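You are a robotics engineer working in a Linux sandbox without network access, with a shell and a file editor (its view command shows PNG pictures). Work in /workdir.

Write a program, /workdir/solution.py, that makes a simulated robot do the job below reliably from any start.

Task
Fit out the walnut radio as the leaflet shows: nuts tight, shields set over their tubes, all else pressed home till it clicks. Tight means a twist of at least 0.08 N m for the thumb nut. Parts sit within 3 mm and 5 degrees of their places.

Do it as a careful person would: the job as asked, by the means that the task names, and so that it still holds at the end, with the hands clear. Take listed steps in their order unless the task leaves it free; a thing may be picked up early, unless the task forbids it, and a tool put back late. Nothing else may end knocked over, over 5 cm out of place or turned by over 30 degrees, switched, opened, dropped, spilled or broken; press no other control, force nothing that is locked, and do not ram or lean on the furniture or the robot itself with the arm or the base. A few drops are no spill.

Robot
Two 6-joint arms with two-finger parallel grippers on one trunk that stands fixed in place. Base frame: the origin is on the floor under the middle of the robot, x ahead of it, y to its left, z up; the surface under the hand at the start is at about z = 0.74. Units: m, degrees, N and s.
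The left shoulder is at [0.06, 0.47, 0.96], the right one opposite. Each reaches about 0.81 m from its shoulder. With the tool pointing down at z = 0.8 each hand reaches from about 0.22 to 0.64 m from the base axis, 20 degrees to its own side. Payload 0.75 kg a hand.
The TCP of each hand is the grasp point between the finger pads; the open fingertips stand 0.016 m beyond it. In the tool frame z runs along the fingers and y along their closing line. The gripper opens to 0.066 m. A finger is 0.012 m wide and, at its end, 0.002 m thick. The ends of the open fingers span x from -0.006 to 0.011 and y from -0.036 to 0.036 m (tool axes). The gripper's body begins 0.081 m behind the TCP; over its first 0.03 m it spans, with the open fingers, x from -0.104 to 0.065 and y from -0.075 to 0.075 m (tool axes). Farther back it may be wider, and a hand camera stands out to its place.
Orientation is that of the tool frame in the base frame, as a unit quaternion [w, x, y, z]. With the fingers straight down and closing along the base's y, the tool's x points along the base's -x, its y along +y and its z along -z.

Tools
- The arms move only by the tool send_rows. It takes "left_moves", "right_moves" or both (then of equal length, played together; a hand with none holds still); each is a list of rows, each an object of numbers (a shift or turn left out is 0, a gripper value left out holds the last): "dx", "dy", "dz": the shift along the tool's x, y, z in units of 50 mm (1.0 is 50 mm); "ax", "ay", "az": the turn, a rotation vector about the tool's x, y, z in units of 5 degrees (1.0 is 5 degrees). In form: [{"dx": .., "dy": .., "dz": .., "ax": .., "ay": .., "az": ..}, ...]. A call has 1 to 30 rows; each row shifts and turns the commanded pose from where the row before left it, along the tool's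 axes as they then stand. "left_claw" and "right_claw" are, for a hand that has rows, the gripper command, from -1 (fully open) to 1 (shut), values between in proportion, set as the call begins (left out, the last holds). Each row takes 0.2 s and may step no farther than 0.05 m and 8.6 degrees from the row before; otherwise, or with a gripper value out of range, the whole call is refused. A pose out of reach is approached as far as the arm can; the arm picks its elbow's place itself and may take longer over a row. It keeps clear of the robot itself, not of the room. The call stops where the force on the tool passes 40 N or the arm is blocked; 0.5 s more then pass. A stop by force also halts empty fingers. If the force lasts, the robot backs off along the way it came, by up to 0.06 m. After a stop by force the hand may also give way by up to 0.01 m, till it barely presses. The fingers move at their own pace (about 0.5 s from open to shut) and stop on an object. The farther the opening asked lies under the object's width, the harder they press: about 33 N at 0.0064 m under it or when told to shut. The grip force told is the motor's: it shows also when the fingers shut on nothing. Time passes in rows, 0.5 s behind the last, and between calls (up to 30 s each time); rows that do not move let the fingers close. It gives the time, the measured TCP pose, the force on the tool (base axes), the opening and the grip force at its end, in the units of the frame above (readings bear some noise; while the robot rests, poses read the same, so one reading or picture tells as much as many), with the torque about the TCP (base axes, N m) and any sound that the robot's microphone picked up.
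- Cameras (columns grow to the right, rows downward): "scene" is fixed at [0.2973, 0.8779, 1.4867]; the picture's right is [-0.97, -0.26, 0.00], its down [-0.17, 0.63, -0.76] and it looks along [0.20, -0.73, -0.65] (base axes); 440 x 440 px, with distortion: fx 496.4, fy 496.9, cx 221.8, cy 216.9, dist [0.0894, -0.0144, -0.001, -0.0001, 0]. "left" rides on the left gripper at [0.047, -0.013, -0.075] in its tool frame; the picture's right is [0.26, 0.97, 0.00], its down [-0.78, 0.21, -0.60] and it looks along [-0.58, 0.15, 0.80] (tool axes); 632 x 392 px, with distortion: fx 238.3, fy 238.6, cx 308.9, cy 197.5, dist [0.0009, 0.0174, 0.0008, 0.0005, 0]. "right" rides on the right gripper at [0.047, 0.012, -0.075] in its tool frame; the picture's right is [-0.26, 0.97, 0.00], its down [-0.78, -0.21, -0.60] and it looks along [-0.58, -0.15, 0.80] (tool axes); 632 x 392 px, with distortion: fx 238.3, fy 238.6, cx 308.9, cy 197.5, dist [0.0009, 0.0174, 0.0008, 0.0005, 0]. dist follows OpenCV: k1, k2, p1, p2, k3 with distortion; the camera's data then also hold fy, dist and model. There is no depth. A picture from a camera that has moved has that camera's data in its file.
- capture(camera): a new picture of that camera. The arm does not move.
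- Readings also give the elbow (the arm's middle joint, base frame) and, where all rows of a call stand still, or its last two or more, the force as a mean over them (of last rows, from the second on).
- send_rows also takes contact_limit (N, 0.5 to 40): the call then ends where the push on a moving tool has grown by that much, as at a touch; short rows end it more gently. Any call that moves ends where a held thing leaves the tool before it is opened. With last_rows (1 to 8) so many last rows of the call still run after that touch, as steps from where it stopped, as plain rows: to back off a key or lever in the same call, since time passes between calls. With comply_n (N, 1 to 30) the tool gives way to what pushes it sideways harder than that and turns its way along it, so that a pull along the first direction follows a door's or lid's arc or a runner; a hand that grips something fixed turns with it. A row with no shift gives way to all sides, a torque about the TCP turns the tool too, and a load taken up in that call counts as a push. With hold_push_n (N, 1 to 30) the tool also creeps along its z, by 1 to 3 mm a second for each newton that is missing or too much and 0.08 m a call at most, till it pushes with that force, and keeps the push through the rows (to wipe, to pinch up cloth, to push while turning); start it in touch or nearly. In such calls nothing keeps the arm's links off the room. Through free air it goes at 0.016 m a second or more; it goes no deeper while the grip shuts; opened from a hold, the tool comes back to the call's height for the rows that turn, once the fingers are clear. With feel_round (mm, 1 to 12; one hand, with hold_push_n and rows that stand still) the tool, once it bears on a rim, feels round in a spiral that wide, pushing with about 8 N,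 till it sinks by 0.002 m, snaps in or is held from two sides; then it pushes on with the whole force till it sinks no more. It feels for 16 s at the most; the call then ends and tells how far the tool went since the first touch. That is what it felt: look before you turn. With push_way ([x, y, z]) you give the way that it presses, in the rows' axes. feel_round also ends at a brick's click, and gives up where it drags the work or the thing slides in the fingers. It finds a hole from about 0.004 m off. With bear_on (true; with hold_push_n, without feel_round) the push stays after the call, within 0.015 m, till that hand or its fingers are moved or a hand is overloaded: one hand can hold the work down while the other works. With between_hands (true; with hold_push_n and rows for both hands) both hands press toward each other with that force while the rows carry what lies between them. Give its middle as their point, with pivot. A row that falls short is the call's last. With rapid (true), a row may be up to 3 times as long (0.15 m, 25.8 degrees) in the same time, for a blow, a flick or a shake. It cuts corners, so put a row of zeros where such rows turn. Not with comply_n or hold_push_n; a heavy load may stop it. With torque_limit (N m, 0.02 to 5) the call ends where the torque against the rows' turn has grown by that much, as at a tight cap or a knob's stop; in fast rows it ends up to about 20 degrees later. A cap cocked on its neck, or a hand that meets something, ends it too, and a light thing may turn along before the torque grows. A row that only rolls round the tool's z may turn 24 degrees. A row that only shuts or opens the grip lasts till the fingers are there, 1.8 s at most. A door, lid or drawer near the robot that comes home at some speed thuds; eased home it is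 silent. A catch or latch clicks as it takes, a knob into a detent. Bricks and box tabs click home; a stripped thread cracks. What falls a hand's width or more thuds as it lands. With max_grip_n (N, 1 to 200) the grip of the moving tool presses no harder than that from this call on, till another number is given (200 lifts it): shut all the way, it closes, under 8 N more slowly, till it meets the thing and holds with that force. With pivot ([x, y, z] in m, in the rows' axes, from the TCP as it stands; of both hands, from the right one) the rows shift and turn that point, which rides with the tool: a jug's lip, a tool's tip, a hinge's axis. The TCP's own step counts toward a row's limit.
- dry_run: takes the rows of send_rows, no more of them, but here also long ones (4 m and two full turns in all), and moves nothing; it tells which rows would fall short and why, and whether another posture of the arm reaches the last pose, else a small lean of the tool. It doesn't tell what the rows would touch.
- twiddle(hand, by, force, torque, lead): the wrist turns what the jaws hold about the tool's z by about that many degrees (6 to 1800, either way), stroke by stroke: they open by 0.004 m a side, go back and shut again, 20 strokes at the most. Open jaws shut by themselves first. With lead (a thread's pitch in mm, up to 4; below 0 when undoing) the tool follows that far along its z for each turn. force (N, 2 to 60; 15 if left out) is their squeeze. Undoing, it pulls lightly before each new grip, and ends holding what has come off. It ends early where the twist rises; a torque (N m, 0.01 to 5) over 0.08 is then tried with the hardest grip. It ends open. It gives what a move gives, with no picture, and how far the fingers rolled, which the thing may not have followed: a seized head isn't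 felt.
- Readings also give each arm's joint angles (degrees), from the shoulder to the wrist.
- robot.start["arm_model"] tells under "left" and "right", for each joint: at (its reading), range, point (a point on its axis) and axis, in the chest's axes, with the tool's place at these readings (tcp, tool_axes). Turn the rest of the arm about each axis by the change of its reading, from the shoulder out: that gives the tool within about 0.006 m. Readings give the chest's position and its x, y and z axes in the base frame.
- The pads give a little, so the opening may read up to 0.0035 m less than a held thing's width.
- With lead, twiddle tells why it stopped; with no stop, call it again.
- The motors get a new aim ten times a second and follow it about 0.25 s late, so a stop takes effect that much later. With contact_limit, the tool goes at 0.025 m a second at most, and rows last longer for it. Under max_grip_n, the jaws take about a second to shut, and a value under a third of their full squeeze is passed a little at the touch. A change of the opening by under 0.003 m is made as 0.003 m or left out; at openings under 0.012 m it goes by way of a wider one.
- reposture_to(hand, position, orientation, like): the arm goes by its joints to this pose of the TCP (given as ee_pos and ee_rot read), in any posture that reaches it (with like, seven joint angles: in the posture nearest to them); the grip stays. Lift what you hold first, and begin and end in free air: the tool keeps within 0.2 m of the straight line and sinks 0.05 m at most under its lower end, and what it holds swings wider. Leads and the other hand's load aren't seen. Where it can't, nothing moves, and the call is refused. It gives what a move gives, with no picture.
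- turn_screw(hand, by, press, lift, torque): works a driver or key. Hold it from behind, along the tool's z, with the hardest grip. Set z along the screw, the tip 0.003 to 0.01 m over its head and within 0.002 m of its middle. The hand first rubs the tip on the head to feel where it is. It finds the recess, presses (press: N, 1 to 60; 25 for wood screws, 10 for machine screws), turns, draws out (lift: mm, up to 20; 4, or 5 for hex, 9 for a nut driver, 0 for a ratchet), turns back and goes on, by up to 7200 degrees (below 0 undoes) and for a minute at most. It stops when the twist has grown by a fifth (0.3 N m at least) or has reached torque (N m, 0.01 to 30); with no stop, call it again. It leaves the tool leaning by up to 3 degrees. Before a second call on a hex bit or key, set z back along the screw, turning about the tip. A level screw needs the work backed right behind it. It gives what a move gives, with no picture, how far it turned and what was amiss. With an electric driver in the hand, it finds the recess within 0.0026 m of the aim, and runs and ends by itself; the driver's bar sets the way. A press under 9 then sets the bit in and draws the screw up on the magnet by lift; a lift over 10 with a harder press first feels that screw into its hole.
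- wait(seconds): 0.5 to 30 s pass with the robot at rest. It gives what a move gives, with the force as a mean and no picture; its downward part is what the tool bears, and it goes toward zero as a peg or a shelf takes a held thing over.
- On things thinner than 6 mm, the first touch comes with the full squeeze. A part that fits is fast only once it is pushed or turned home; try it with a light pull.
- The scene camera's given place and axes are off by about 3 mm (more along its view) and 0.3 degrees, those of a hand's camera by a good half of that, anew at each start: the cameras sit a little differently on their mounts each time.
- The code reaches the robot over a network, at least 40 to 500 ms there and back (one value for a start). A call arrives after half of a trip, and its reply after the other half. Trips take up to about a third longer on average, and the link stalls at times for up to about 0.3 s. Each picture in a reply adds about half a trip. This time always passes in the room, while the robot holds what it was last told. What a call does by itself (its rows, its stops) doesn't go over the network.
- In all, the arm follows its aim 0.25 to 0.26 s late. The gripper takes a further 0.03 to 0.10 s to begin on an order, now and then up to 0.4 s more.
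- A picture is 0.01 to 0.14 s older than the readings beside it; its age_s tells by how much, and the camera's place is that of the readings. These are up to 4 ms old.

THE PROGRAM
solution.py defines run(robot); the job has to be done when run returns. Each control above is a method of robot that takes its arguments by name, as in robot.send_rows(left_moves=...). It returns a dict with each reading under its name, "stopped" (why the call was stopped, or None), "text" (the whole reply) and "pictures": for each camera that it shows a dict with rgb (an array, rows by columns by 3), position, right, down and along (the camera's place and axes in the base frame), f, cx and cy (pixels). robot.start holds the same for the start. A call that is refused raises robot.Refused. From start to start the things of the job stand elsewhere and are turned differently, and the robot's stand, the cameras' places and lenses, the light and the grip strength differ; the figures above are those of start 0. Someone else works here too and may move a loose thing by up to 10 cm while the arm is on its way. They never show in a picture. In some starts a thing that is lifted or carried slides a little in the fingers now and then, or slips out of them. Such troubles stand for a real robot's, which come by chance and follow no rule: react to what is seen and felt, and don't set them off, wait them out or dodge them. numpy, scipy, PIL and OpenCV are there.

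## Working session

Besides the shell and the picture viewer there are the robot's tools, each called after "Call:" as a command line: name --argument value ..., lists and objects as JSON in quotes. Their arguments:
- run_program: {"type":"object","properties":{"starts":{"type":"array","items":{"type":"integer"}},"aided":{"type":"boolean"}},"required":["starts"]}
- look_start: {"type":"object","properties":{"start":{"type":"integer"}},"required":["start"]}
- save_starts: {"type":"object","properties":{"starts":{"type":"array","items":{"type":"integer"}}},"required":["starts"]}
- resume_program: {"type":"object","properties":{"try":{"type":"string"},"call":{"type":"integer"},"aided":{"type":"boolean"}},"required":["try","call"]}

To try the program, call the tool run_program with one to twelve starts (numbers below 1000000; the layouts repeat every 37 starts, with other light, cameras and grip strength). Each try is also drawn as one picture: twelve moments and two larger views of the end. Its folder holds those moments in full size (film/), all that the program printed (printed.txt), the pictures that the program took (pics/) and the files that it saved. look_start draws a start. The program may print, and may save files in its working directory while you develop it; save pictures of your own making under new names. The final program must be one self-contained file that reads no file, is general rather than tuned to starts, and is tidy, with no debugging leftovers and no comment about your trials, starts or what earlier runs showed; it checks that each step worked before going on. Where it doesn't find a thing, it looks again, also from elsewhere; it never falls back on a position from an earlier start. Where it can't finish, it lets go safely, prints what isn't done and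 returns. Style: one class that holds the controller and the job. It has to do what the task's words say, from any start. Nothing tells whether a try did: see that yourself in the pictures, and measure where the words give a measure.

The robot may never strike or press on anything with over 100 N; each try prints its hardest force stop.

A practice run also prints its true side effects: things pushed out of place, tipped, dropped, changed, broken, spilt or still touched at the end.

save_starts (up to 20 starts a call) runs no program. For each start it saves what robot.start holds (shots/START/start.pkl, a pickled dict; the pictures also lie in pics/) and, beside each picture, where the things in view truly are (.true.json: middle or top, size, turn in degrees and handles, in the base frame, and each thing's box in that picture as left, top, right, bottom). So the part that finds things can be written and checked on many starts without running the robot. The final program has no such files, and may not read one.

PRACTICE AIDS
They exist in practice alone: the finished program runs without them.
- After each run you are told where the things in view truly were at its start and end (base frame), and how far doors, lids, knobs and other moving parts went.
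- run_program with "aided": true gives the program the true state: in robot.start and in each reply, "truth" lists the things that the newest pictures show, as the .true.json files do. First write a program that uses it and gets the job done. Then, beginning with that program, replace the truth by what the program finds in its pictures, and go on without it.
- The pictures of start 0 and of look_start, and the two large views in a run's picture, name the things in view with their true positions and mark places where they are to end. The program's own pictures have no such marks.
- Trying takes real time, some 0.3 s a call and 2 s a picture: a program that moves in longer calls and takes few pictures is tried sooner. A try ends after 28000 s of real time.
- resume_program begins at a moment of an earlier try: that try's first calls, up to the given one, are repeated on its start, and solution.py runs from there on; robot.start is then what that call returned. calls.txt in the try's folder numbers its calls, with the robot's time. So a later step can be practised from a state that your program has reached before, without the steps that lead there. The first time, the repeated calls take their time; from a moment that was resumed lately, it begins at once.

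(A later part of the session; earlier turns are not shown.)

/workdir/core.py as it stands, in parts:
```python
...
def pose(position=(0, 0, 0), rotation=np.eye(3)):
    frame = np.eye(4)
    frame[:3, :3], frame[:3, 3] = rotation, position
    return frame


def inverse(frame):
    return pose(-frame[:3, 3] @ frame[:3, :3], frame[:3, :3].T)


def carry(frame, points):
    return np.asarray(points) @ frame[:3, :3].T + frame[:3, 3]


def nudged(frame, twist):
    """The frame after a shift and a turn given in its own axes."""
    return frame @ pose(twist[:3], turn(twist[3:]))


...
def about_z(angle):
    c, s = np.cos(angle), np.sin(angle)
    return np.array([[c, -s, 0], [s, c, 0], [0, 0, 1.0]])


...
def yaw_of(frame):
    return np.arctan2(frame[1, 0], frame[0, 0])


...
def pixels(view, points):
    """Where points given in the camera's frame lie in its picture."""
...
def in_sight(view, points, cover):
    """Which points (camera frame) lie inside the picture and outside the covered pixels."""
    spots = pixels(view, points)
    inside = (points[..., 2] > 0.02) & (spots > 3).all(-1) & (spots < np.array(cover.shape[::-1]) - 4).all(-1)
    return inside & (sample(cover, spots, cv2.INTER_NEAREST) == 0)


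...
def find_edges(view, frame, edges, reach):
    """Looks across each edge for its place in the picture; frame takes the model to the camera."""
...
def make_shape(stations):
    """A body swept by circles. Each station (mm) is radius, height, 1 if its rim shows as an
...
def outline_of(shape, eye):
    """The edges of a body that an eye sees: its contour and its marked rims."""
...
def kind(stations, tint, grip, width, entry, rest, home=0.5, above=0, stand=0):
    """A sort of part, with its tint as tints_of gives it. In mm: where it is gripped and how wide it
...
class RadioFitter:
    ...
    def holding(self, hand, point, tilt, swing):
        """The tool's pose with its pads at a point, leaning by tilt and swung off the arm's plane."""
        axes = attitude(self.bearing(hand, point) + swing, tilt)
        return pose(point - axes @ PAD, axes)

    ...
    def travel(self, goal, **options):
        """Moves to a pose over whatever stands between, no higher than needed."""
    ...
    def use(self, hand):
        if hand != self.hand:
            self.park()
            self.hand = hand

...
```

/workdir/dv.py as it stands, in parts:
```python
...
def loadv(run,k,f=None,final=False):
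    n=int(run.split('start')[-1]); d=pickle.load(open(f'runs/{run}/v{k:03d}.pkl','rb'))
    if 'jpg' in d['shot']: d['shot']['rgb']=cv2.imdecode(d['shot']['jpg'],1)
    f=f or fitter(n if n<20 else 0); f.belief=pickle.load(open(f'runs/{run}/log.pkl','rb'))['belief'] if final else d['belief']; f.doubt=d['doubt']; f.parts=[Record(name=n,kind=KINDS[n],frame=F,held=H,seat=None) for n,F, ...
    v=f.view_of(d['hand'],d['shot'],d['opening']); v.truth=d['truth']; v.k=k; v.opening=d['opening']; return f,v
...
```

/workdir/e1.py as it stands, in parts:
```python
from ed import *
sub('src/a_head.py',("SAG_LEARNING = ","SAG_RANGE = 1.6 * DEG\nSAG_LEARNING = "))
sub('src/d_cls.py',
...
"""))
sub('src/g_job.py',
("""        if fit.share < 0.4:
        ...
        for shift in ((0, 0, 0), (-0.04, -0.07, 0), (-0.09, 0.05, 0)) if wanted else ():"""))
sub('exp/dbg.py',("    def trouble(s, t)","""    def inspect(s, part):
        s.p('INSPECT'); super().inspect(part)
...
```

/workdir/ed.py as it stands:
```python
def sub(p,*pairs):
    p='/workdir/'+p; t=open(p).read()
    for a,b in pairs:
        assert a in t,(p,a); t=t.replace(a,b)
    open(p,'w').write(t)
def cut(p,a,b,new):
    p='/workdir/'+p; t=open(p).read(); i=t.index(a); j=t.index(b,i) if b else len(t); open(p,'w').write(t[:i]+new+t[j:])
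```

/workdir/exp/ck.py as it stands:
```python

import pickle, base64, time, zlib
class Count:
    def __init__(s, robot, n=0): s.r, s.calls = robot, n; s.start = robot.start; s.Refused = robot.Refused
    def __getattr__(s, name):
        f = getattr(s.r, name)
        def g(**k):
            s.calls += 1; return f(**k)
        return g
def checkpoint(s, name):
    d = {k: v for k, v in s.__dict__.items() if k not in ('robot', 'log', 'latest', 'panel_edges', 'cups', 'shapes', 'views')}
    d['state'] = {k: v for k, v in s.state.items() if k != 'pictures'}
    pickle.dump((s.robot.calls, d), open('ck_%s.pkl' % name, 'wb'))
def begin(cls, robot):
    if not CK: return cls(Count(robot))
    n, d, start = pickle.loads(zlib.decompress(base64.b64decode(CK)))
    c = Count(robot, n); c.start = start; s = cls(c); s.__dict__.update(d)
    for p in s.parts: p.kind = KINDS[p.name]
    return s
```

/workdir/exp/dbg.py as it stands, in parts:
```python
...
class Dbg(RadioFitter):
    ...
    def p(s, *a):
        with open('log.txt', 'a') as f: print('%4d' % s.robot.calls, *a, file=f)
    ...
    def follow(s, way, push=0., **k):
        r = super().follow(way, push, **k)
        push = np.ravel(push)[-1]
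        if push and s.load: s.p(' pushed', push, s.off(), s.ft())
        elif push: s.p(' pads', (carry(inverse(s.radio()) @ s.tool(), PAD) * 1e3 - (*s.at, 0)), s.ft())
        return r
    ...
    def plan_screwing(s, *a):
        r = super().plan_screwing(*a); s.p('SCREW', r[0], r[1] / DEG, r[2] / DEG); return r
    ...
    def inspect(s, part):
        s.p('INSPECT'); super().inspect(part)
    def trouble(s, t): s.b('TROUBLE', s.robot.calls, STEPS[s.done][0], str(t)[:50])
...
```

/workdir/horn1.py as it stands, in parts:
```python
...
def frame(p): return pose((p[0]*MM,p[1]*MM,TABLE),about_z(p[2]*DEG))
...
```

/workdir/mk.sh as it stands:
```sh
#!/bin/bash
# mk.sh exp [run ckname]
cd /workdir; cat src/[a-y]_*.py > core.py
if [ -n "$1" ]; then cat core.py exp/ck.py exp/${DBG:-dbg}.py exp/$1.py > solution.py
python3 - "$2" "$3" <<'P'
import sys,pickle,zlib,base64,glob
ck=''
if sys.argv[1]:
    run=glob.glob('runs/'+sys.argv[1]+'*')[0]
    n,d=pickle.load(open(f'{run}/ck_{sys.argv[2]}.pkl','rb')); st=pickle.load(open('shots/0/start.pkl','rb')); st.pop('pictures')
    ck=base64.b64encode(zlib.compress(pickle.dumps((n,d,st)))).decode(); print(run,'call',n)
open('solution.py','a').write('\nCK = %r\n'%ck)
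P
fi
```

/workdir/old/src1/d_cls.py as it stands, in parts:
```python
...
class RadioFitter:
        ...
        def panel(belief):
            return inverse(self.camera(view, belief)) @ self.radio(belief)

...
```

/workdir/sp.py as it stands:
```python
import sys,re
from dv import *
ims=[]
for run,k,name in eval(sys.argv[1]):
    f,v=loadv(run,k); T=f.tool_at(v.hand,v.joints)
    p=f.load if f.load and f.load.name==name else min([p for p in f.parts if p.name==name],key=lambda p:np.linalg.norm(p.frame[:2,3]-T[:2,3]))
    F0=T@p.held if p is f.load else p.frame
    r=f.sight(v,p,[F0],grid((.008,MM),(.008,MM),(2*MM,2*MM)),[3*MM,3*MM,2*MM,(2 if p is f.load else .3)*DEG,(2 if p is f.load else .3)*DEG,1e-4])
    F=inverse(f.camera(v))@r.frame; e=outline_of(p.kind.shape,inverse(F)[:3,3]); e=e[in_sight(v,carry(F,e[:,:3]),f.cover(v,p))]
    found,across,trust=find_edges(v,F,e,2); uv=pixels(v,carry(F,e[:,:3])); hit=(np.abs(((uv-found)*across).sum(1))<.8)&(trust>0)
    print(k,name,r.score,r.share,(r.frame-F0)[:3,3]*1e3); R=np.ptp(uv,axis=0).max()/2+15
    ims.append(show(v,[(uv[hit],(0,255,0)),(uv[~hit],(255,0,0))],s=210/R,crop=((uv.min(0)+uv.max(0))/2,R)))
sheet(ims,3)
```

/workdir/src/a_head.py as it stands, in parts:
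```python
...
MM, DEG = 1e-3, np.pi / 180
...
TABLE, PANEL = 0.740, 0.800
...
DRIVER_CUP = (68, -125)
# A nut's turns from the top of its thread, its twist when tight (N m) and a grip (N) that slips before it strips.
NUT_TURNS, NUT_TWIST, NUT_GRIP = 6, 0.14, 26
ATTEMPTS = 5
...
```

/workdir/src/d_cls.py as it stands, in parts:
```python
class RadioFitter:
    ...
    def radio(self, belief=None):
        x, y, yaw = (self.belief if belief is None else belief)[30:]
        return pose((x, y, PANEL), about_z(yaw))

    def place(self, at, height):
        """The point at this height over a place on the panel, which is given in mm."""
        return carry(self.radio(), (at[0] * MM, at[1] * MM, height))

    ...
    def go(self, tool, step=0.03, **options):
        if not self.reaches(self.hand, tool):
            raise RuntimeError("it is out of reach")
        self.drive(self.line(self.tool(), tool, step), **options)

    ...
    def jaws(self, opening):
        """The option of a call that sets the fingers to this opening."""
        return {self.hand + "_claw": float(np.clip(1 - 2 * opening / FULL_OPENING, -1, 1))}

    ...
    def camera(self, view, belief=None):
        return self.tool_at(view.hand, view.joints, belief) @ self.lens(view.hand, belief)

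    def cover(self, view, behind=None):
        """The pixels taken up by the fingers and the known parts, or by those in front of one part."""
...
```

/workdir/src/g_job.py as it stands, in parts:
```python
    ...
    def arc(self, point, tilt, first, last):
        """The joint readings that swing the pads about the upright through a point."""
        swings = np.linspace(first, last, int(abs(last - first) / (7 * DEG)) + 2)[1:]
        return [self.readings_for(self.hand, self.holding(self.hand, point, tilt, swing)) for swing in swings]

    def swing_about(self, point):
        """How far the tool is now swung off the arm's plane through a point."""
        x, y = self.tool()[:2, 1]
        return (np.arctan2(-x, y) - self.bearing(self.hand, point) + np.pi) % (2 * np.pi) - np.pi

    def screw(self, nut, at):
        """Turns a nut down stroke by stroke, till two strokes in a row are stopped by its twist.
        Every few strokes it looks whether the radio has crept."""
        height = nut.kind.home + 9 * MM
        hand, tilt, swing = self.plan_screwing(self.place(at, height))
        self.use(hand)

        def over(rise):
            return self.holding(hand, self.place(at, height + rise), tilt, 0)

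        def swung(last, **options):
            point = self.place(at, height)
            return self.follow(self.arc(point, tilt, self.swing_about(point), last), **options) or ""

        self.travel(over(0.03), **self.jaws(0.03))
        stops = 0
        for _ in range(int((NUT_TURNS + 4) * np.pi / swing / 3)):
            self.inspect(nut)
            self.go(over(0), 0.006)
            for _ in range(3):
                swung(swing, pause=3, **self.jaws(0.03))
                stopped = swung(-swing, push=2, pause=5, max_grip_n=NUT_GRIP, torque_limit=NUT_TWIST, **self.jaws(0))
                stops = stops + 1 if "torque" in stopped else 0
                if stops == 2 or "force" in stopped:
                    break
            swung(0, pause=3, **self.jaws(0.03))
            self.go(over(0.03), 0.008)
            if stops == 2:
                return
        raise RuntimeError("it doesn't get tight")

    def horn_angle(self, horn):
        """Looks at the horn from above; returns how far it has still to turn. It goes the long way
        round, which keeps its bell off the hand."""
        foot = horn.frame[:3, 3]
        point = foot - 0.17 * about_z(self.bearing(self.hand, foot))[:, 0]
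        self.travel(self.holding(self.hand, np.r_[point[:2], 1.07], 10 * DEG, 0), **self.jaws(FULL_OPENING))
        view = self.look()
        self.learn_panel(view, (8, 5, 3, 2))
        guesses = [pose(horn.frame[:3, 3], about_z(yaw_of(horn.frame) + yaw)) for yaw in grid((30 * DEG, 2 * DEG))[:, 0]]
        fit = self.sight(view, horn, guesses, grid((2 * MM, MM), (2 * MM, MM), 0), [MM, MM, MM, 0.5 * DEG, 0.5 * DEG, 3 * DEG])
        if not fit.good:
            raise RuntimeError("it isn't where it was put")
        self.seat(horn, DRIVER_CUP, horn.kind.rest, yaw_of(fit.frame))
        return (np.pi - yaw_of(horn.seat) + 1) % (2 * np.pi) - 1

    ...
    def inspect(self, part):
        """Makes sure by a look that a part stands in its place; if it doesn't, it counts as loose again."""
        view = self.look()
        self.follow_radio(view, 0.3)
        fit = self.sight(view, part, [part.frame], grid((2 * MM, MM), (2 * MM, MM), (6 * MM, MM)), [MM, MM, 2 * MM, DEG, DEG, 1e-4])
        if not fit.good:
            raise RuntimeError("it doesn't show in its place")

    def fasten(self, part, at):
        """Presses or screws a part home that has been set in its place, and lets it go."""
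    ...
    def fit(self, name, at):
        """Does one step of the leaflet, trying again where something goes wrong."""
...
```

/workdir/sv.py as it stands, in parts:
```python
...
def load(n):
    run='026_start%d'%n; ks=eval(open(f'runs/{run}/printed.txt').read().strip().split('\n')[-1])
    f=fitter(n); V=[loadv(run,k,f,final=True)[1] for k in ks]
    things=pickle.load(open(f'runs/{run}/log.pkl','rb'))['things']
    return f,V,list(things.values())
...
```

Call:
resume_program --try "027_start12" --call 52 --aided true

```text
start 12: the program ran to its end; ended at 1161 s after 276 calls; force stops 0; side effects: none; picture: runs/029_start12/film.png
truly, at the start (base frame, m): walnut radio middle [0.551, 0.052, 0.78], turned -84.0 degrees; tube shield middle [0.661, 0.273, 0.79], turned -92.0 degrees; tube shield middle [0.532, 0.344, 0.79], turned -81.0 degrees; thumb nut middle [0.613, -0.279, 0.747], turned -74.0 degrees; thumb nut middle [0.577, -0.377, 0.747], turned -105.0 degrees; radio tube middle [0.38, 0.351, 0.791], turned -82.0 degrees; radio tube middle [0.45, 0.361, 0.791], turned -82.0 degrees; radio tube middle [0.39, 0.282, 0.791], turned -82.0 degrees; radio tube middle [0.459, 0.291, 0.791], turned -82.0 degrees; red coil middle [0.629, 0.44, 0.771], turned -109.0 degrees; green coil middle [0.415, 0.459, 0.771], turned -62.0 degrees; yellow coil middle [0.507, 0.461, 0.771], turned -124.0 degrees; tuning dial middle [0.462, -0.191, 0.752], turned -102.0 degrees; tuning dial middle [0.486, -0.285, 0.752], turned -93.0 degrees; small knob middle [0.541, -0.167, 0.752], turned -60.0 degrees; small knob middle [0.546, -0.258, 0.752], turned -118.0 degrees
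truly, at the end (base frame, m): walnut radio middle [0.554, 0.051, 0.78], turned -82.0 degrees; tube shield middle [0.661, 0.273, 0.79], turned -92.0 degrees; tube shield middle [0.532, 0.344, 0.79], turned -81.0 degrees; thumb nut middle [0.561, -0.037, 0.815], turned -52.0 degrees; thumb nut middle [0.568, -0.086, 0.815], turned -65.0 degrees; radio tube middle [0.38, 0.351, 0.791], turned -82.0 degrees; radio tube middle [0.45, 0.361, 0.791], turned -82.0 degrees; radio tube middle [0.628, -0.004, 0.845], turned -137.0 degrees; radio tube middle [0.459, 0.291, 0.791], turned -82.0 degrees; red coil middle [0.629, 0.44, 0.771], turned -109.0 degrees; green coil middle [0.415, 0.459, 0.771], turned -62.0 degrees; yellow coil middle [0.507, 0.461, 0.771], turned -124.0 degrees; tuning dial middle [0.462, -0.191, 0.752], turned -102.0 degrees; tuning dial middle [0.486, -0.285, 0.752], turned -93.0 degrees; small knob middle [0.541, -0.167, 0.752], turned -60.0 degrees; small knob middle [0.546, -0.258, 0.752], turned -118.0 degrees
done 3 survey v12-23 17 38s
```

```bash
cd /workdir; sed -n '/SCREW/,$p' runs/029_start12/log.txt | grep -v HELD | cut -c1-150 | head -120
```

```text
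  76 SCREW right 40.0 50.0
  77 INSPECT
  78  panel v30 True 0.71 n445 tool shift [-0.1 -0.  -0.1]
  78  v30 nut  sc0.64 sh0.96 n87 d[ 0.3  0.4 -0.1] lean[ 0.3 -0.4]
  81  pads [ 1.2 -0.9 15.4] F[-5 -8  3] T0.11 w16.8 g24
  83  pads [ 2.3 -1.5 17.5] F[-7 -9  4] T0.11 w16.8 g22
  85  pads [ 2.1 -1.4 16.3] F[-5 -8  4] T0.11 w16.8 g22
  87 INSPECT
  88  panel v31 True 0.71 n373 tool shift [ 0.1  0.1 -0.1]
  88  v31 nut  sc0.65 sh0.97 n88 d[ 0.7  0.5 -1. ] lean[-0.  -0.3]
  91  pads [ 1.7 -1.2 17.2] F[-8 -9  3] T0.10 w16.8 g22
  93  pads [ 1.2 -1.  15.5] F[-7 -9  3] T0.09 w16.8 g22
  95  pads [ 0.4 -1.  14.6] F[-6 -9  3] T0.11 w16.8 g22
  97 INSPECT
  98  panel v32 True 0.71 n365 tool shift [-0.1  0.  -0. ]
  98  v32 nut  sc0.63 sh0.93 n85 d[ 0.4  0.2 -1.4] lean[ 0.1 -0.2]
 101  pads [ 3.  -1.3 21.2] F[-5 -7  5] T0.15 w16.8 g23
 103  pads [ 4.1 -1.8 21.5] F[-6 -9  6] T0.09 w16.8 g22
 105  pads [ 2.6 -1.4 17.9] F[ -6 -10   4] T0.10 w16.8 g23
 107 INSPECT
 108  panel v33 True 0.71 n372 tool shift [-0.3  0.1 -0.1]
 108  v33 nut  sc0.64 sh0.92 n84 d[ 0.9  0.5 -2. ] lean[-0.1 -0.3]
 111  pads [ 1.2 -0.9 17.7] F[ -8 -11   4] T0.13 w16.8 g22
 113  pads [-0.2 -0.3 16.9] F[-12 -13   5] T0.07 w16.8 g22
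 115  pads [ 1.6 -1.  18.9] F[-2 -2  5] T-0.02 w16.8 g22
 117 INSPECT
 118  panel v34 True 0.71 n373 tool shift [-0.4 -0.  -0. ]
 118  v34 nut  sc0.66 sh0.97 n88 d[ 0.6  0.3 -2.6] lean[ 0.1 -0.1]
 121  pads [ 1.1 -1.1 19.9] F[-4 -5  4] T0.00 w16.8 g22
 123  pads [ 1.9 -0.9 17.8] F[ -9 -10   4] T0.11 w17.6 g24
 125  pads [ 1.8 -0.9 18.4] F[-8 -8  3] T0.13 w17.6 g25
 127 INSPECT
 128  panel v35 True 0.71 n385 tool shift [-0.2 -0.1 -0. ]
 128  v35 nut  sc0.67 sh0.99 n90 d[ 0.5  0.4 -3.3] lean[-0.  -0.1]
 131  pads [ 1.4 -1.1 19.1] F[ -7 -10   4] T0.11 w16.8 g22
 133  pads [ 1.4 -1.3 20. ] F[-10 -13   5] T0.08 w16.8 g22
 135  pads [ 3.  -1.8 22.1] F[-7 -9  6] T0.12 w16.8 g23
 137 INSPECT
 138  panel v36 True 0.70 n382 tool shift [-0.1  0.1 -0. ]
 138  v36 nut  sc0.61 sh0.97 n88 d[ 0.8  0.5 -4.1] lean[-0.1 -0.2]
 141  pads [ 2.9 -1.4 23.4] F[ -8 -10   6] T0.12 w16.8 g22
 143  pads [ 1.2 -1.3 19.1] F[-5 -8  3] T0.10 w16.8 g22
 145  pads [ 0.7 -1.2 20.8] F[-4 -7  4] T0.11 w16.8 g22
 147 INSPECT
 148  panel v37 True 0.67 n372 tool shift [-0.1  0.1 -0. ]
 148  v37 nut  sc0.64 sh0.98 n89 d[ 0.3  0.2 -4.4] lean[ 0.  -0.2]
 151  pads [ 1.6 -1.  20.1] F[-1 -4  3] T-0.05 w16.8 g22
 153  pads [ 3.6 -2.3 21.5] F[-7 -9  4] T0.17 w16.8 g21
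 155 >> stopped in row 11 (right hand): the torque grew by the amount asked; the commanded pose is now the measured one
 156  pads [ 1.6  2.4 20.2] F[6 6 0] T0.12 w16.8 g24
 158 INSPECT
 159  panel v38 True 0.67 n380 tool shift [ 0.4  0.3 -0. ]
 159  v38 nut  sc0.61 sh0.95 n86 d[ 0.   0.  -4.7] lean[ 0.2 -0.2]
 162  pads [ 0.4 -1.2 18.6] F[-6 -8  2] T0.27 w18.0 g25
 164  pads [ 0.7 -1.3 19. ] F[-6 -9  3] T0.30 w18.0 g25
 166  pads [ 1.3 -1.1 19.6] F[-6 -8  2] T0.26 w18.0 g26
 168 INSPECT
 169  panel v39 True 0.70 n379 tool shift [-0.1  0.   0. ]
 169  v39 nut  sc0.61 sh0.96 n87 d[ 0.3  0.3 -5.1] lean[ 0.3 -0.3]
 172  pads [-0.4 -0.7 18.6] F[-5 -8  2] T0.24 w18.0 g25
 174  pads [ 0.7 -1.1 20.4] F[-5 -8  3] T0.21 w18.0 g24
 176  pads [-0.  -0.6 19.8] F[-4 -7  2] T0.27 w18.0 g26
 178 INSPECT
 179  panel v40 True 0.69 n383 tool shift [-0.2  0.2 -0. ]
 179  v40 nut  sc0.61 sh0.96 n87 d[ 0.4  0.2 -5. ] lean[ 0.1 -0.2]
 182  pads [ 0.9 -0.7 20.4] F[-6 -8  4] T0.22 w18.0 g26
 184 >> stopped in row 12 (right hand): the torque grew by the amount asked; the commanded pose is now the measured one
 185  pads [ 0.5  0.6 20.6] F[-3  0  0] T-0.08 w16.8 g22
 187  pads [ 0.9 -0.6 17.6] F[-6 -8  3] T0.26 w18.0 g25
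 189 INSPECT
 190  panel v41 True 0.68 n378 tool shift [-0.4 -0.1 -0. ]
 190  v41 nut  sc0.59 sh0.93 n85 d[-0.   0.  -4.6] lean[ 0.3 -0.2]
 193 >> stopped in row 13 (right hand): the torque grew by the amount asked; the commanded pose is now the measured one
 194  pads [ 1.   1.4 21.9] F[-2  0  0] T0.06 w17.2 g23
 196 >> stopped in row 13 (right hand): the torque grew by the amount asked; the commanded pose is now the measured one
 197  pads [ 0.4  0.5 20.9] F[0 0 0] T0.00 w17.2 g21
 199 INSPECT
 200  panel v42 True 0.70 n372 tool shift [-0.1 -0.1 -0. ]
 200  v42 nut  sc0.60 sh0.96 n87 d[ 0.4  0.4 -0.1] lean[ 0.  -0.2]
 201 TRUE nut [-2.8 -0.1  8. ] 31.0
 201 STEP 1 nut (-2, -138) t=717
 201 TAKE nut right [ 579. -377.  740.] cost 0.7 tilt 20 swing -15 rise 0
 203  v44 nut  sc0.71 sh0.99 n89 d[-1.6  1.1 -1.1] lean[0. 0.]
 205  v45 nut  sc0.69 sh1.00 n90 d[-0.1 -0.2  0.2] lean[ 0.1 -0. ]
 207  settled in 1 [ 0.4 -0.8  0.8]
 212  panel v47 True 0.79 n284 tool shift [ 0.3  0.2 -0.1]
 214  panel v48 True 0.77 n221 tool shift [-0.1  0.   0. ]
 216  panel v49 True 0.81 n193 tool shift [-0.  0.  0.]
 218  settled in 2 [ 0.1 -0.   1.2]
 219  pushed 0.1 [-0.3 -0.4 16.1 -0.2 -0.2] F[6 5 0] T0.02 w17.6 g33
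 219 LOWER nut [0. 0.] True
 220  pushed 0.3 [-0.5 -0.3 13.1  0.  -0. ] F[-8 -7  2] T0.01 w16.8 g33
 221  pushed 2 [-0.5 -0.3 13.  -0.   0. ] F[-3 -3  5] T0.07 w16.8 g33
 223 SCREW right 29.999999999999996 55.0
 224 INSPECT
 225  panel v50 True 0.69 n268 tool shift [-0.  0. -0.]
 225  v50 nut  sc0.67 sh0.91 n82 d[0.1 0.  0. ] lean[0.1 0.4]
 228  pads [ 1.4 -0.8 22.1] F[-3 -3  6] T-0.01 w16.8 g22
 230  pads [ 1.1 -0.6 21.4] F[-5 -7  4] T0.05 w18.0 g25
 232  pads [-0.2  0.2 20. ] F[-7 -8  3] T0.09 w16.8 g23
 234 INSPECT
 235  panel v51 True 0.71 n232 tool shift [-0.6 -0.  -0. ]
 235  v51 nut  sc0.68 sh0.94 n85 d[ 0.4  0.1 -0.5] lean[0.1 0.2]
 238  pads [ 1.8 -1.  20.1] F[-6 -6  2] T0.09 w18.0 g25
 240  pads [ 1.8 -0.6 23.8] F[-8 -7  5] T0.06 w16.8 g23
 242  pads [ 1.1 -0.5 18.7] F[-3 -6  0] T0.06 w18.0 g25
 244 INSPECT
 245  panel v52 True 0.72 n249 tool shift [-0.6  0.1 -0. ]
 245  v52 nut  sc0.68 sh0.98 n88 d[ 1.3  0.7 -2.1] lean[-0.1 -0.3]
 248  pads [ 2.5 -1.1 23.3] F[-7 -8  6] T0.09 w16.8 g22
 250  pads [ 2.4 -1.2 22. ] F[-6 -7  5] T0.09 w18.0 g24
 252  pads [-0.2  0.2 19.9] F[-3 -2  7] T-0.08 w16.8 g23
 254 INSPECT
 255  panel v53 True 0.72 n243 tool shift [-0.5 -0.  -0. ]
 255  v53 nut  sc0.67 sh0.94 n85 d[ 0.7  0.3 -2.4] lean[-0.1  0. ]
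 258  pads [ 1.9 -1.2 22.1] F[-6 -7  4] T0.10 w18.0 g25
 260  pads [ 0.1 -0.1 19.6] F[-8 -8  3] T0.07 w16.8 g23
 262  pads [ 1.5 -0.7 22.6] F[-6 -7  4] T0.03 w18.0 g25
 264 INSPECT
 265  panel v54 True 0.73 n241 tool shift [-0.7  0.2 -0. ]
```

```bash
cd /workdir; cat > e2.py <<'E'
from ed import *
cut('src/g_job.py','    def screw(','    def horn_angle(','''    def screw(self, nut, at):
        """Turns a nut down stroke by stroke, till it shows at the foot of its stud and its twist has
        stopped two strokes. The looks between also follow the radio, which creeps under the strokes."""
        hand, tilt, swing = self.plan_screwing(self.place(at, nut.kind.home + nut.kind.grip))
        self.use(hand)
        above = self.holding(hand, self.place(at, nut.kind.rest + 0.034), tilt, 0)
        self.travel(above, **self.jaws(0.03))
        stops = 0
        for _ in range(int(2 * NUT_TURNS * np.pi / swing / 3)):
            height = self.inspect(nut)
            if height > nut.kind.home + 0.8 * MM:
                stops = 0
            if stops >= 2:
                return
            point = self.place(at, height + 7 * MM)

            def swung(last, **options):
                return self.follow(self.arc(point, tilt, self.swing_about(point), last), **options) or ""

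            self.go(self.holding(hand, point, tilt, 0), 0.006)
            for _ in range(3):
                swung(swing, pause=3, **self.jaws(0.03))
                stopped = swung(-swing, push=2, pause=5, max_grip_n=NUT_GRIP, torque_limit=NUT_TWIST, **self.jaws(0))
                stops += "torque" in stopped
                if stops > 2 or "force" in stopped:
                    break
            swung(0, pause=3, **self.jaws(0.03))
            self.go(above, 0.008)
        raise RuntimeError("it doesn't get tight")

''')
sub('src/g_job.py',('''"""Makes sure by a look that a part stands in its place; if it doesn't, it counts as loose again."""''','''"""Makes sure by a look that a part stands in its place; returns its foot's height over the panel."""'''),
('''            raise RuntimeError("it doesn't show in its place")
''','''            raise RuntimeError("it doesn't show in its place")
        return fit.frame[2, 3] - PANEL
'''))
sub('src/a_head.py',("6, 0.14, 26","6, 0.11, 26"))
sub('exp/dbg.py',("s.p('INSPECT'); super().inspect(part)","r = super().inspect(part); s.p('INSPECT', part.name, '%.1f' % (r * 1e3)); return r"))
E
python3 e2.py; ./mk.sh f1 027_start1 16
```

```text
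Traceback (most recent call last):
  File "<stdin>", line 5, in <module>
FileNotFoundError: [Errno 2] No such file or directory: 'runs/027_start12/ck_16.pkl'
```

```bash
cd /workdir; sed -i "s/glob.glob('runs\/'+sys.argv\[1\]+'\*')\[0\]/'runs\/'+sys.argv[1]/" mk.sh; ./mk.sh f1 027_start1 16
```

```text
runs/027_start1 call 610
```

Call:
resume_program --try "027_start1" --call 610 --aided true

```text
start 1: the program ran to its end; ended at 1966 s after 82 calls; force stops 0; side effects: none; picture: runs/030_start1/film.png
truly, at the start (base frame, m): walnut radio middle [0.492, 0.038, 0.78], turned -90.0 degrees; tube shield middle [0.645, 0.237, 0.79], turned -79.0 degrees; tube shield middle [0.647, 0.329, 0.79], turned -114.0 degrees; thumb nut middle [0.584, -0.274, 0.747], turned -112.0 degrees; thumb nut middle [0.614, -0.345, 0.747], turned -61.0 degrees; radio tube middle [0.478, 0.321, 0.791], turned -95.0 degrees; radio tube middle [0.548, 0.316, 0.791], turned -95.0 degrees; radio tube middle [0.473, 0.251, 0.791], turned -95.0 degrees; radio tube middle [0.543, 0.246, 0.791], turned -95.0 degrees; red coil middle [0.694, 0.424, 0.771], turned -78.0 degrees; green coil middle [0.44, 0.41, 0.771], turned -85.0 degrees; yellow coil middle [0.532, 0.484, 0.771], turned -119.0 degrees; tuning dial middle [0.334, -0.133, 0.752], turned -100.0 degrees; tuning dial middle [0.37, -0.268, 0.752], turned -56.0 degrees; small knob middle [0.449, -0.169, 0.752], turned -73.0 degrees; small knob middle [0.524, -0.205, 0.752], turned -118.0 degrees
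truly, at the end (base frame, m): walnut radio middle [0.492, 0.038, 0.78], turned -90.0 degrees; tube shield middle [0.557, 0.16, 0.85], turned -104.0 degrees; tube shield middle [0.559, 0.098, 0.85], turned -137.0 degrees; thumb nut middle [0.489, -0.05, 0.815], turned -87.0 degrees; thumb nut middle [0.489, -0.1, 0.815], turned -19.0 degrees; radio tube middle [0.557, 0.161, 0.845], turned -108.0 degrees; radio tube middle [0.559, -0.025, 0.845], turned -157.0 degrees; radio tube middle [0.558, 0.037, 0.845], turned -81.0 degrees; red coil middle [0.492, 0.13, 0.831], turned -112.0 degrees; green coil middle [0.492, 0.068, 0.831], turned -120.0 degrees; yellow coil middle [0.492, 0.006, 0.831], turned -123.0 degrees; tuning dial middle [0.425, 0.153, 0.813], turned -105.0 degrees; tuning dial middle [0.426, 0.078, 0.813], turned 27.0 degrees; small knob middle [0.427, -0.072, 0.813], turned -65.0 degrees; small knob middle [0.426, -0.007, 0.813], turned -97.0 degrees; horn driver middle [0.559, -0.086, 0.823], turned -71.0 degrees
done 17 survey v14-25 17 41s
```

```bash
cd /workdir; cat runs/030_start1/log.txt | grep -v HELD | cut -c1-150
```

```text
 610 STEP 16 horn (68, -125) t=1767
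 610 TAKE horn right [ 720. -209.  746.] cost 10.5 tilt 60 swing -30 rise 0
 612  v142 horn  sc0.58 sh0.74 n193 d[0.1 1.2 2.3] lean[-0.9 -1.9] yaw -85.6
 614  v143 horn  sc0.66 sh0.78 n196 d[ 0.2  0.2 -0.2] lean[-1.  -2.1] yaw -89.0
 619  settled in 4 [0.9 0.4 1. ]
 628  panel v147 False 0.00 n0 tool shift [0. 0. 0.]
 630  settled in 2 [ 0.5 -0.2  1.4]
 631  pushed 0.1 [ 1.   0.8 44.2 -0.6 -0.8] F[2 2 2] T-0.14 w20.9 g31
 632  pushed 0.1 [-0.8  0.3 38.9 -0.5 -0.9] F[-2 -1  2] T-0.08 w20.9 g31
 632 LOWER horn [0. 0.] True
 633  pushed 0.3 [ 0.2  0.7 30.6 -0.2 -0.6] F[-4 -5  3] T-0.01 w20.7 g31
 634  pushed 2 [ 1.   0.9 30.1 -0.5 -0.4] F[-3 -3  3] T-0.04 w20.7 g31
 638  panel v148 True 0.78 n153 tool shift [-0.1  0.   0.1]
 638  v148 horn  sc0.54 sh0.70 n275 d[ 2.3 -0.7 -1.5] lean[0.6 1.4] yaw -71.3
 638 STROKE 251.29697917763568 [ 40. -60.  70.]
 640  v149 horn  sc0.54 sh0.63 n197 d[-1.   1.1  0.6] lean[-0.4  0.4] yaw -71.3
 642  v150 horn  sc0.56 sh0.68 n205 d[ 0.8 -0.3 -0.3] lean[-0.6  0.4] yaw -71.3
 644  settled in 1 [-0.8 -0.5 -0.9]
 646  pushed 1.5 [ 0.2 -0.3 30.5 -0.  -1.3] F[-9 -4  3] T-0.16 w20.7 g31
 647  pushed 2 [ 0.3 -0.3 30.6 -0.2 -1.5] F[-8 -3  2] T-0.16 w20.7 g31
 651  panel v151 True 0.78 n155 tool shift [-0.   0.1  0.1]
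 651  v151 horn  sc0.64 sh0.69 n293 d[-2.4 -3.   2. ] lean[-0.4 -0. ] yaw 59.9
 651 STROKE 120.06430146888408 [ 45.  -55.   65.1]
 653  v152 horn  sc0.63 sh0.73 n175 d[-1.3  0.5 -0.1] lean[ 0.2 -0.1] yaw 59.9
 655  v153 horn  sc0.66 sh0.77 n174 d[-0.4  0.1  0.4] lean[0.1 0.1] yaw 59.9
 658  settled in 2 [-0.2  1.1  0. ]
 660  pushed 1.5 [ 0.6 -1.6 30.1 -0.3 -0.5] F[-12  -5   3] T-0.05 w20.7 g31
 661  pushed 2 [ 0.4 -2.2 30.7 -0.9 -0.5] F[-8 -3  0] T-0.18 w20.7 g31
 665  panel v154 True 0.73 n139 tool shift [-0.   0.   0.1]
 665  v154 horn  sc0.53 sh0.62 n237 d[4.6 1.9 0.8] lean[-0.8  0.2] yaw -176.9
 665 STROKE -3.084990486766691 [70.  60.  56.9]
 667  v155 horn  sc0.54 sh0.60 n152 d[0.8 0.1 0.1] lean[-0.  -0.2] yaw -176.9
 669  v156 horn  sc0.53 sh0.64 n148 d[-0.5  0.2 -0.3] lean[ 0.6 -0.3] yaw -176.9
 676  settled in 6 [-1.4  0.2  0.8]
 678  pushed 1.5 [-0.5  0.2 29.7  0.9 -0.5] F[12  4 -2] T0.15 w20.9 g31
 679  pushed 8 [-0.1  0.8 29.5  1.1 -1.1] F[-7 -3 12] T-0.09 w20.9 g31
 680  pushed 14 [ 0.1  0.9 29.5  1.  -1.2] F[ 6  2 10] T0.11 w20.9 g30
 681  pushed 20 [ 0.4  0.8 29.4  0.8 -1. ] F[ 5  2 16] T0.11 w20.9 g31
 682  pushed 26 [ 0.3  0.6 29.1  0.8 -0.9] F[ 6  2 22] T0.02 w20.9 g31
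 683 >> heard: snap
 683  pushed 32 [ 0.1 -0.4 24.4  1.1 -0.5] F[12  6 23] T0.17 w20.5 g31
 684  pushed 3.0 [ 0.  -0.1 24.4  1.1 -0.9] F[1 0 5] T-0.11 w20.2 g31
 685  pushed 2 [-0.   0.  24.5  1.  -1. ] F[5 2 3] T-0.15 w20.2 g31
 689  panel v157 True 0.74 n139 tool shift [-0.  0.  0.]
 689  v157 horn  sc0.52 sh0.68 n256 d[3.7 1.5 1.2] lean[-0.6 -0. ] yaw 179.1
 690  panel v158 True 0.73 n138 tool shift [-0.1  0.1  0. ]
 690  v158 horn  sc0.53 sh0.68 n256 d[3.5 1.6 3.1] lean[-0.6  0. ] yaw 179.1
 690 INSPECT horn 31.4
```

View /workdir/runs/030_start1/film.png

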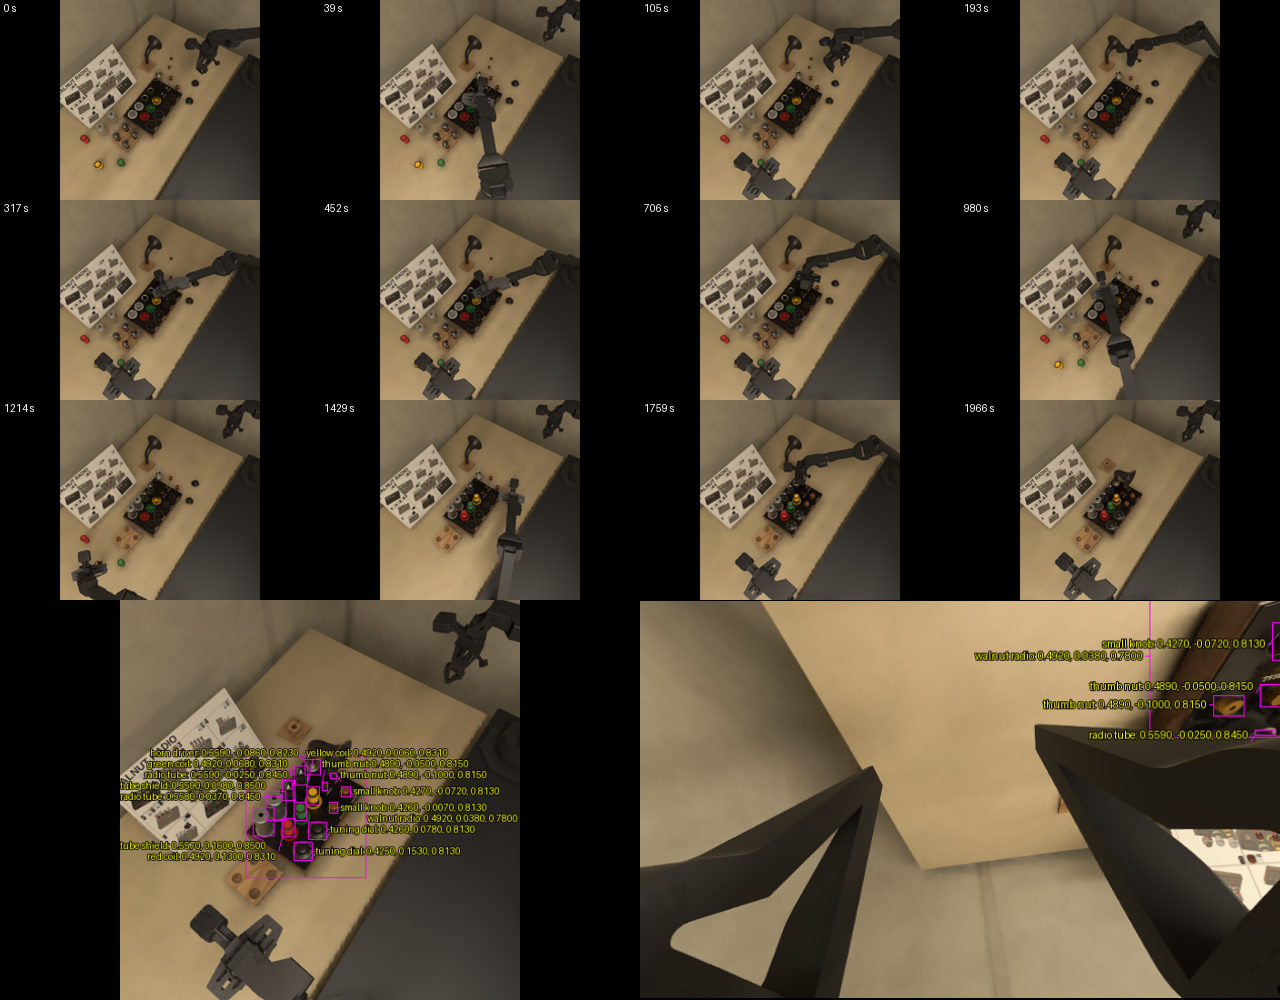

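```bash
cd /workdir; python3 - <<'E'
from dv import *
for k in (148,151,154,157,158,159):
    f,v=loadv('030_start1',k)
    for t in v.truth:
        if t['name'].endswith('horn') or 'walnut' in t['name'] or 'speaker' in t['name']: print(k,{a:b for a,b in t.items() if a not in('box',)})
print([t['name'] for t in v.truth])
E
python3 sp.py "[('030_start1',k,'horn') for k in (142,148,151,154,155,157)]"
```

```text
148 {'name': 'walnut radio', 'centre': [0.492, 0.038, 0.78], 'size': [0.328, 0.218, 0.08], 'yaw': -90.0, 'tilt': 0, 'foot_top_z': [0.74, 0.82]}
151 {'name': 'walnut radio', 'centre': [0.492, 0.038, 0.78], 'size': [0.328, 0.218, 0.08], 'yaw': -90.0, 'tilt': 0, 'foot_top_z': [0.74, 0.82]}
154 {'name': 'walnut radio', 'centre': [0.492, 0.038, 0.78], 'size': [0.328, 0.218, 0.08], 'yaw': -90.0, 'tilt': 0, 'foot_top_z': [0.74, 0.82]}
157 {'name': 'walnut radio', 'centre': [0.492, 0.038, 0.78], 'size': [0.328, 0.218, 0.08], 'yaw': -90.0, 'tilt': 0, 'foot_top_z': [0.74, 0.82]}
158 {'name': 'walnut radio', 'centre': [0.492, 0.038, 0.78], 'size': [0.328, 0.218, 0.08], 'yaw': -90.0, 'tilt': 0, 'foot_top_z': [0.74, 0.82]}
159 {'name': 'walnut radio', 'centre': [0.492, 0.038, 0.78], 'size': [0.328, 0.218, 0.08], 'yaw': -90.0, 'tilt': 0, 'foot_top_z': [0.74, 0.82]}
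['walnut radio', 'tube shield', 'tube shield', 'thumb nut', 'thumb nut', 'radio tube', 'radio tube', 'radio tube', 'radio tube', 'red coil', 'green coil', 'yellow coil', 'tuning dial', 'tuning dial', 'small knob', 'small knob']
142 horn 0.5779865027782852 0.7186311787072244 [0.1668 1.1795 2.257 ]
148 horn 0.5926875157796964 0.6847545219638242 [ 5.891   1.8411 -1.4364]
151 horn 0.6381858688407951 0.7030878859857482 [-3.215  -3.6024  2.541 ]
154 horn 0.5424738849852517 0.5498721227621484 [ 6.9055  3.7297 -5.856 ]
155 horn 0.5373371345915608 0.5905511811023622 [0.7761 0.0587 0.0811]
157 horn 0.529493688841283 0.7032085561497327 [4.0085 1.4423 0.5856]
```

View /workdir/v/a.png

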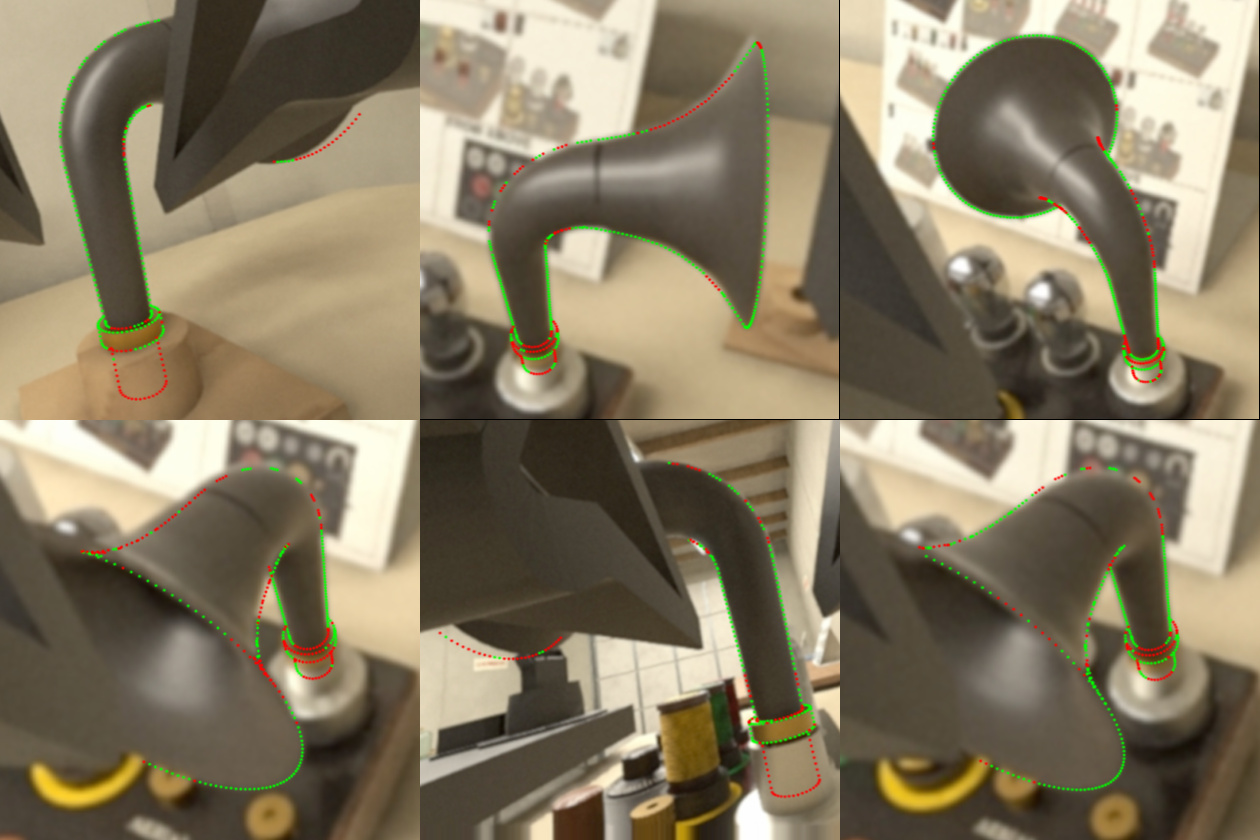

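```bash
cd /workdir; python3 - <<'E'
import pickle,glob
for p in sorted(glob.glob('runs/027_start1/v*.pkl')+glob.glob('runs/030_start1/v*.pkl')+glob.glob('runs/029_start12/v0[0-3]*.pkl')):
    d=pickle.load(open(p,'rb'))
    for t in d['truth']:
        if 'horn' in t['name'] and 'driver' not in t['name']: print(p[5:],d['hand'],t['name'],t['centre'],t['size'],t['yaw'],t['tilt'],t['foot_top_z'])
E
ls runs/030_start1 runs/030_start1/film | head -40
```

```text
runs/030_start1:
calls.txt
ck_17.pkl
film
film.png
log.pkl
log.txt
pics
printed.txt
solution.py
v142.pkl
v143.pkl
v144.pkl
v145.pkl
v146.pkl
v147.pkl
v148.pkl
v149.pkl
v150.pkl
v151.pkl
v152.pkl
v153.pkl
v154.pkl
v155.pkl
v156.pkl
v157.pkl
v158.pkl
v159.pkl

runs/030_start1/film:
00_0s.png
01_39s.png
02_105s.png
03_193s.png
04_317s.png
05_452s.png
06_706s.png
07_980s.png
08_1214s.png
09_1429s.png
```

```bash
cd /workdir; python3 - <<'E'
import pickle,glob,json,collections
names=collections.Counter()
for p in sorted(glob.glob('runs/027_start1/v*.pkl')+glob.glob('runs/030_start1/v*.pkl')):
    d=pickle.load(open(p,'rb')); names.update(t['name'] for t in d['truth']); 
    for t in d['truth']:
        if t['size'][2]>.12: print(p[5:],d['hand'],t['name'],t['centre'],t['size'],t['yaw'],t['tilt'],t['foot_top_z'],len(d['truth']))
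print(names)
E
ls runs/030_start1/pics | tail -4; ls shots/1 shots/1/pics;  python3 -c "
import json,glob
for p in glob.glob('shots/1/pics/*.true.json'):
    d=json.load(open(p)); d=d if isinstance(d,list) else d.get('things'); print(p,len(d),[ (t['name'],t['yaw']) for t in d if 'horn' in t['name']])"
```

```text
Counter({'radio tube': 688, 'tube shield': 344, 'thumb nut': 344, 'tuning dial': 344, 'small knob': 344, 'walnut radio': 172, 'red coil': 172, 'green coil': 172, 'yellow coil': 172})
752_right.json
752_right.png
753_right.json
753_right.png
shots/1:
pics
start.pkl

shots/1/pics:
000_left.json
000_left.png
000_left.true.json
000_right.json
000_right.png
000_right.true.json
000_scene.json
000_scene.png
000_scene.true.json
shots/1/pics/000_scene.true.json 16 []
shots/1/pics/000_right.true.json 16 []
shots/1/pics/000_left.true.json 16 []
```

```bash
cd /workdir; cat > horn2.py <<'E'
from dv import *
from scipy.optimize import least_squares
from scipy.spatial import cKDTree
np.set_printoptions(precision=2)
def shape(p):
    z0,r1,R,r2,L,r3,a,e,rn,bow=p
    B=[(r1+(r2-r1)*(t+bow*t*(1-t)),z0+R*np.sin(t*np.pi/2),0,R*(1-np.cos(t*np.pi/2)),90*t) for t in np.linspace(0,1,9)]
    C=[(r2+(r3-r2)*(a*t+(1-a)*t**e),z0+R,t==1,R+L*t,90) for t in np.linspace(0,1,8)[1:]]
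    return make_shape([(9,17.8,0),(12.2,17.8,1),(12.2,24,1),(rn,24,1)]+B+C)
G=[((142,143),None),((148,149,150),30.3),((151,152,153),30.3),((154,155,156),30.3),((157,),28.3)]
V=[];P0=[]
for g,(ks,z) in enumerate(G):
    for k in ks:
        f,v=loadv('030_start1',k); h=[p for p in f.parts if p.name=='horn'][0]; V.append((g,v,inverse(f.camera(v)),f.cover(v,h)))
    P0.append(h.frame if z is None else pose(f.place(DRIVER_CUP,z*MM),about_z(yaw_of(h.frame))))
p0=np.array([87.5,12.4,38.2,18.4,62.8,56.9,.25,3.27,9.2,0]); sp=np.array([5,2,5,2,5,3,.3,1,1,.5])
sg=np.array([[4,4,3,3,3,10]]+[[.5,.5,.5,.7,.7,10]]*4)*np.r_[[MM]*3,[DEG]*3]
def proj(x,full=False):
    S=shape(p0+sp*x[:10]); out=[]
    for g,v,C,cov in V:
        F=C@nudged(P0[g],x[10+6*g:16+6*g]*sg[g]); e=outline_of(S,inverse(F)[:3,3])
        if full: e=e[in_sight(v,carry(F,e[:,:3]),cov)]; out.append(find_edges(v,F,e,full))
        else: out.append(pixels(v,carry(F,e[:,:3])))
    return out
x=np.zeros(40)
for reach in (5,4,3,2,2):
    obs=proj(x,reach); base=proj(x)
    def res(x):
        S=proj(x); r=[]
        for (fd,ac,tr),uv in zip(obs,S):
            d,i=cKDTree(uv).query(fd); r.append(((uv[i]-fd)*ac).sum(1)*np.sqrt(tr)*(d<6))
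        r=np.concatenate(r); return np.r_[r/np.sqrt(1+(r/1.)**2)**.9,x*2]
    for it in range(2):
        r=res(x); J=np.array([(res(x+d)-res(x-d))/.1 for d in np.eye(40)*.05]).T; x=x-np.linalg.lstsq(J,r,rcond=None)[0]
    print(reach,np.sqrt(np.mean(res(x)[:-40]**2)),p0+sp*x[:10],flush=True)
f,v=loadv('030_start1',157)
for g in range(5):
    F=nudged(P0[g],x[10+6*g:16+6*g]*sg[g]); print(g,(F-P0[g])[:3,3]*1e3,F[:2,2]/DEG,(yaw_of(F)-yaw_of(f.radio()))/DEG)
E
time python3 horn2.py
```

```text
5 0.5887211251786252 [87.99 12.59 38.15 18.4  62.53 57.15  0.26  3.43  9.09  0.04]
4 0.5197150377710936 [88.08 12.55 38.56 18.57 61.91 57.36  0.27  3.62  9.05 -0.02]
3 0.47936976190427594 [87.95 12.52 39.08 18.61 60.93 57.51  0.27  3.61  9.02 -0.02]
2 0.43210684147395534 [87.87 12.53 39.48 18.55 60.34 57.52  0.25  3.53  9.03  0.01]
2 0.425919289716981 [87.92 12.57 39.62 18.62 59.99 57.54  0.24  3.48  8.99  0.  ]
0 [ 0.6   0.13 -0.45] [-0.61 -2.29] -86.97805359549432
1 [ 0.4   0.3  -0.44] [-0.04  0.26] -70.36736240807552
2 [-0.2  -0.13 -0.76] [ 0.23 -0.01] 60.09272860487419
3 [0.59 0.1  0.  ] [-0.25 -0.19] -177.93329074335233
4 [ 0.19 -0.16  0.05] [-0.13 -0.09] 178.8287564501647
real	0m35.396s
user	0m36.504s
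sys	0m0.052s
```

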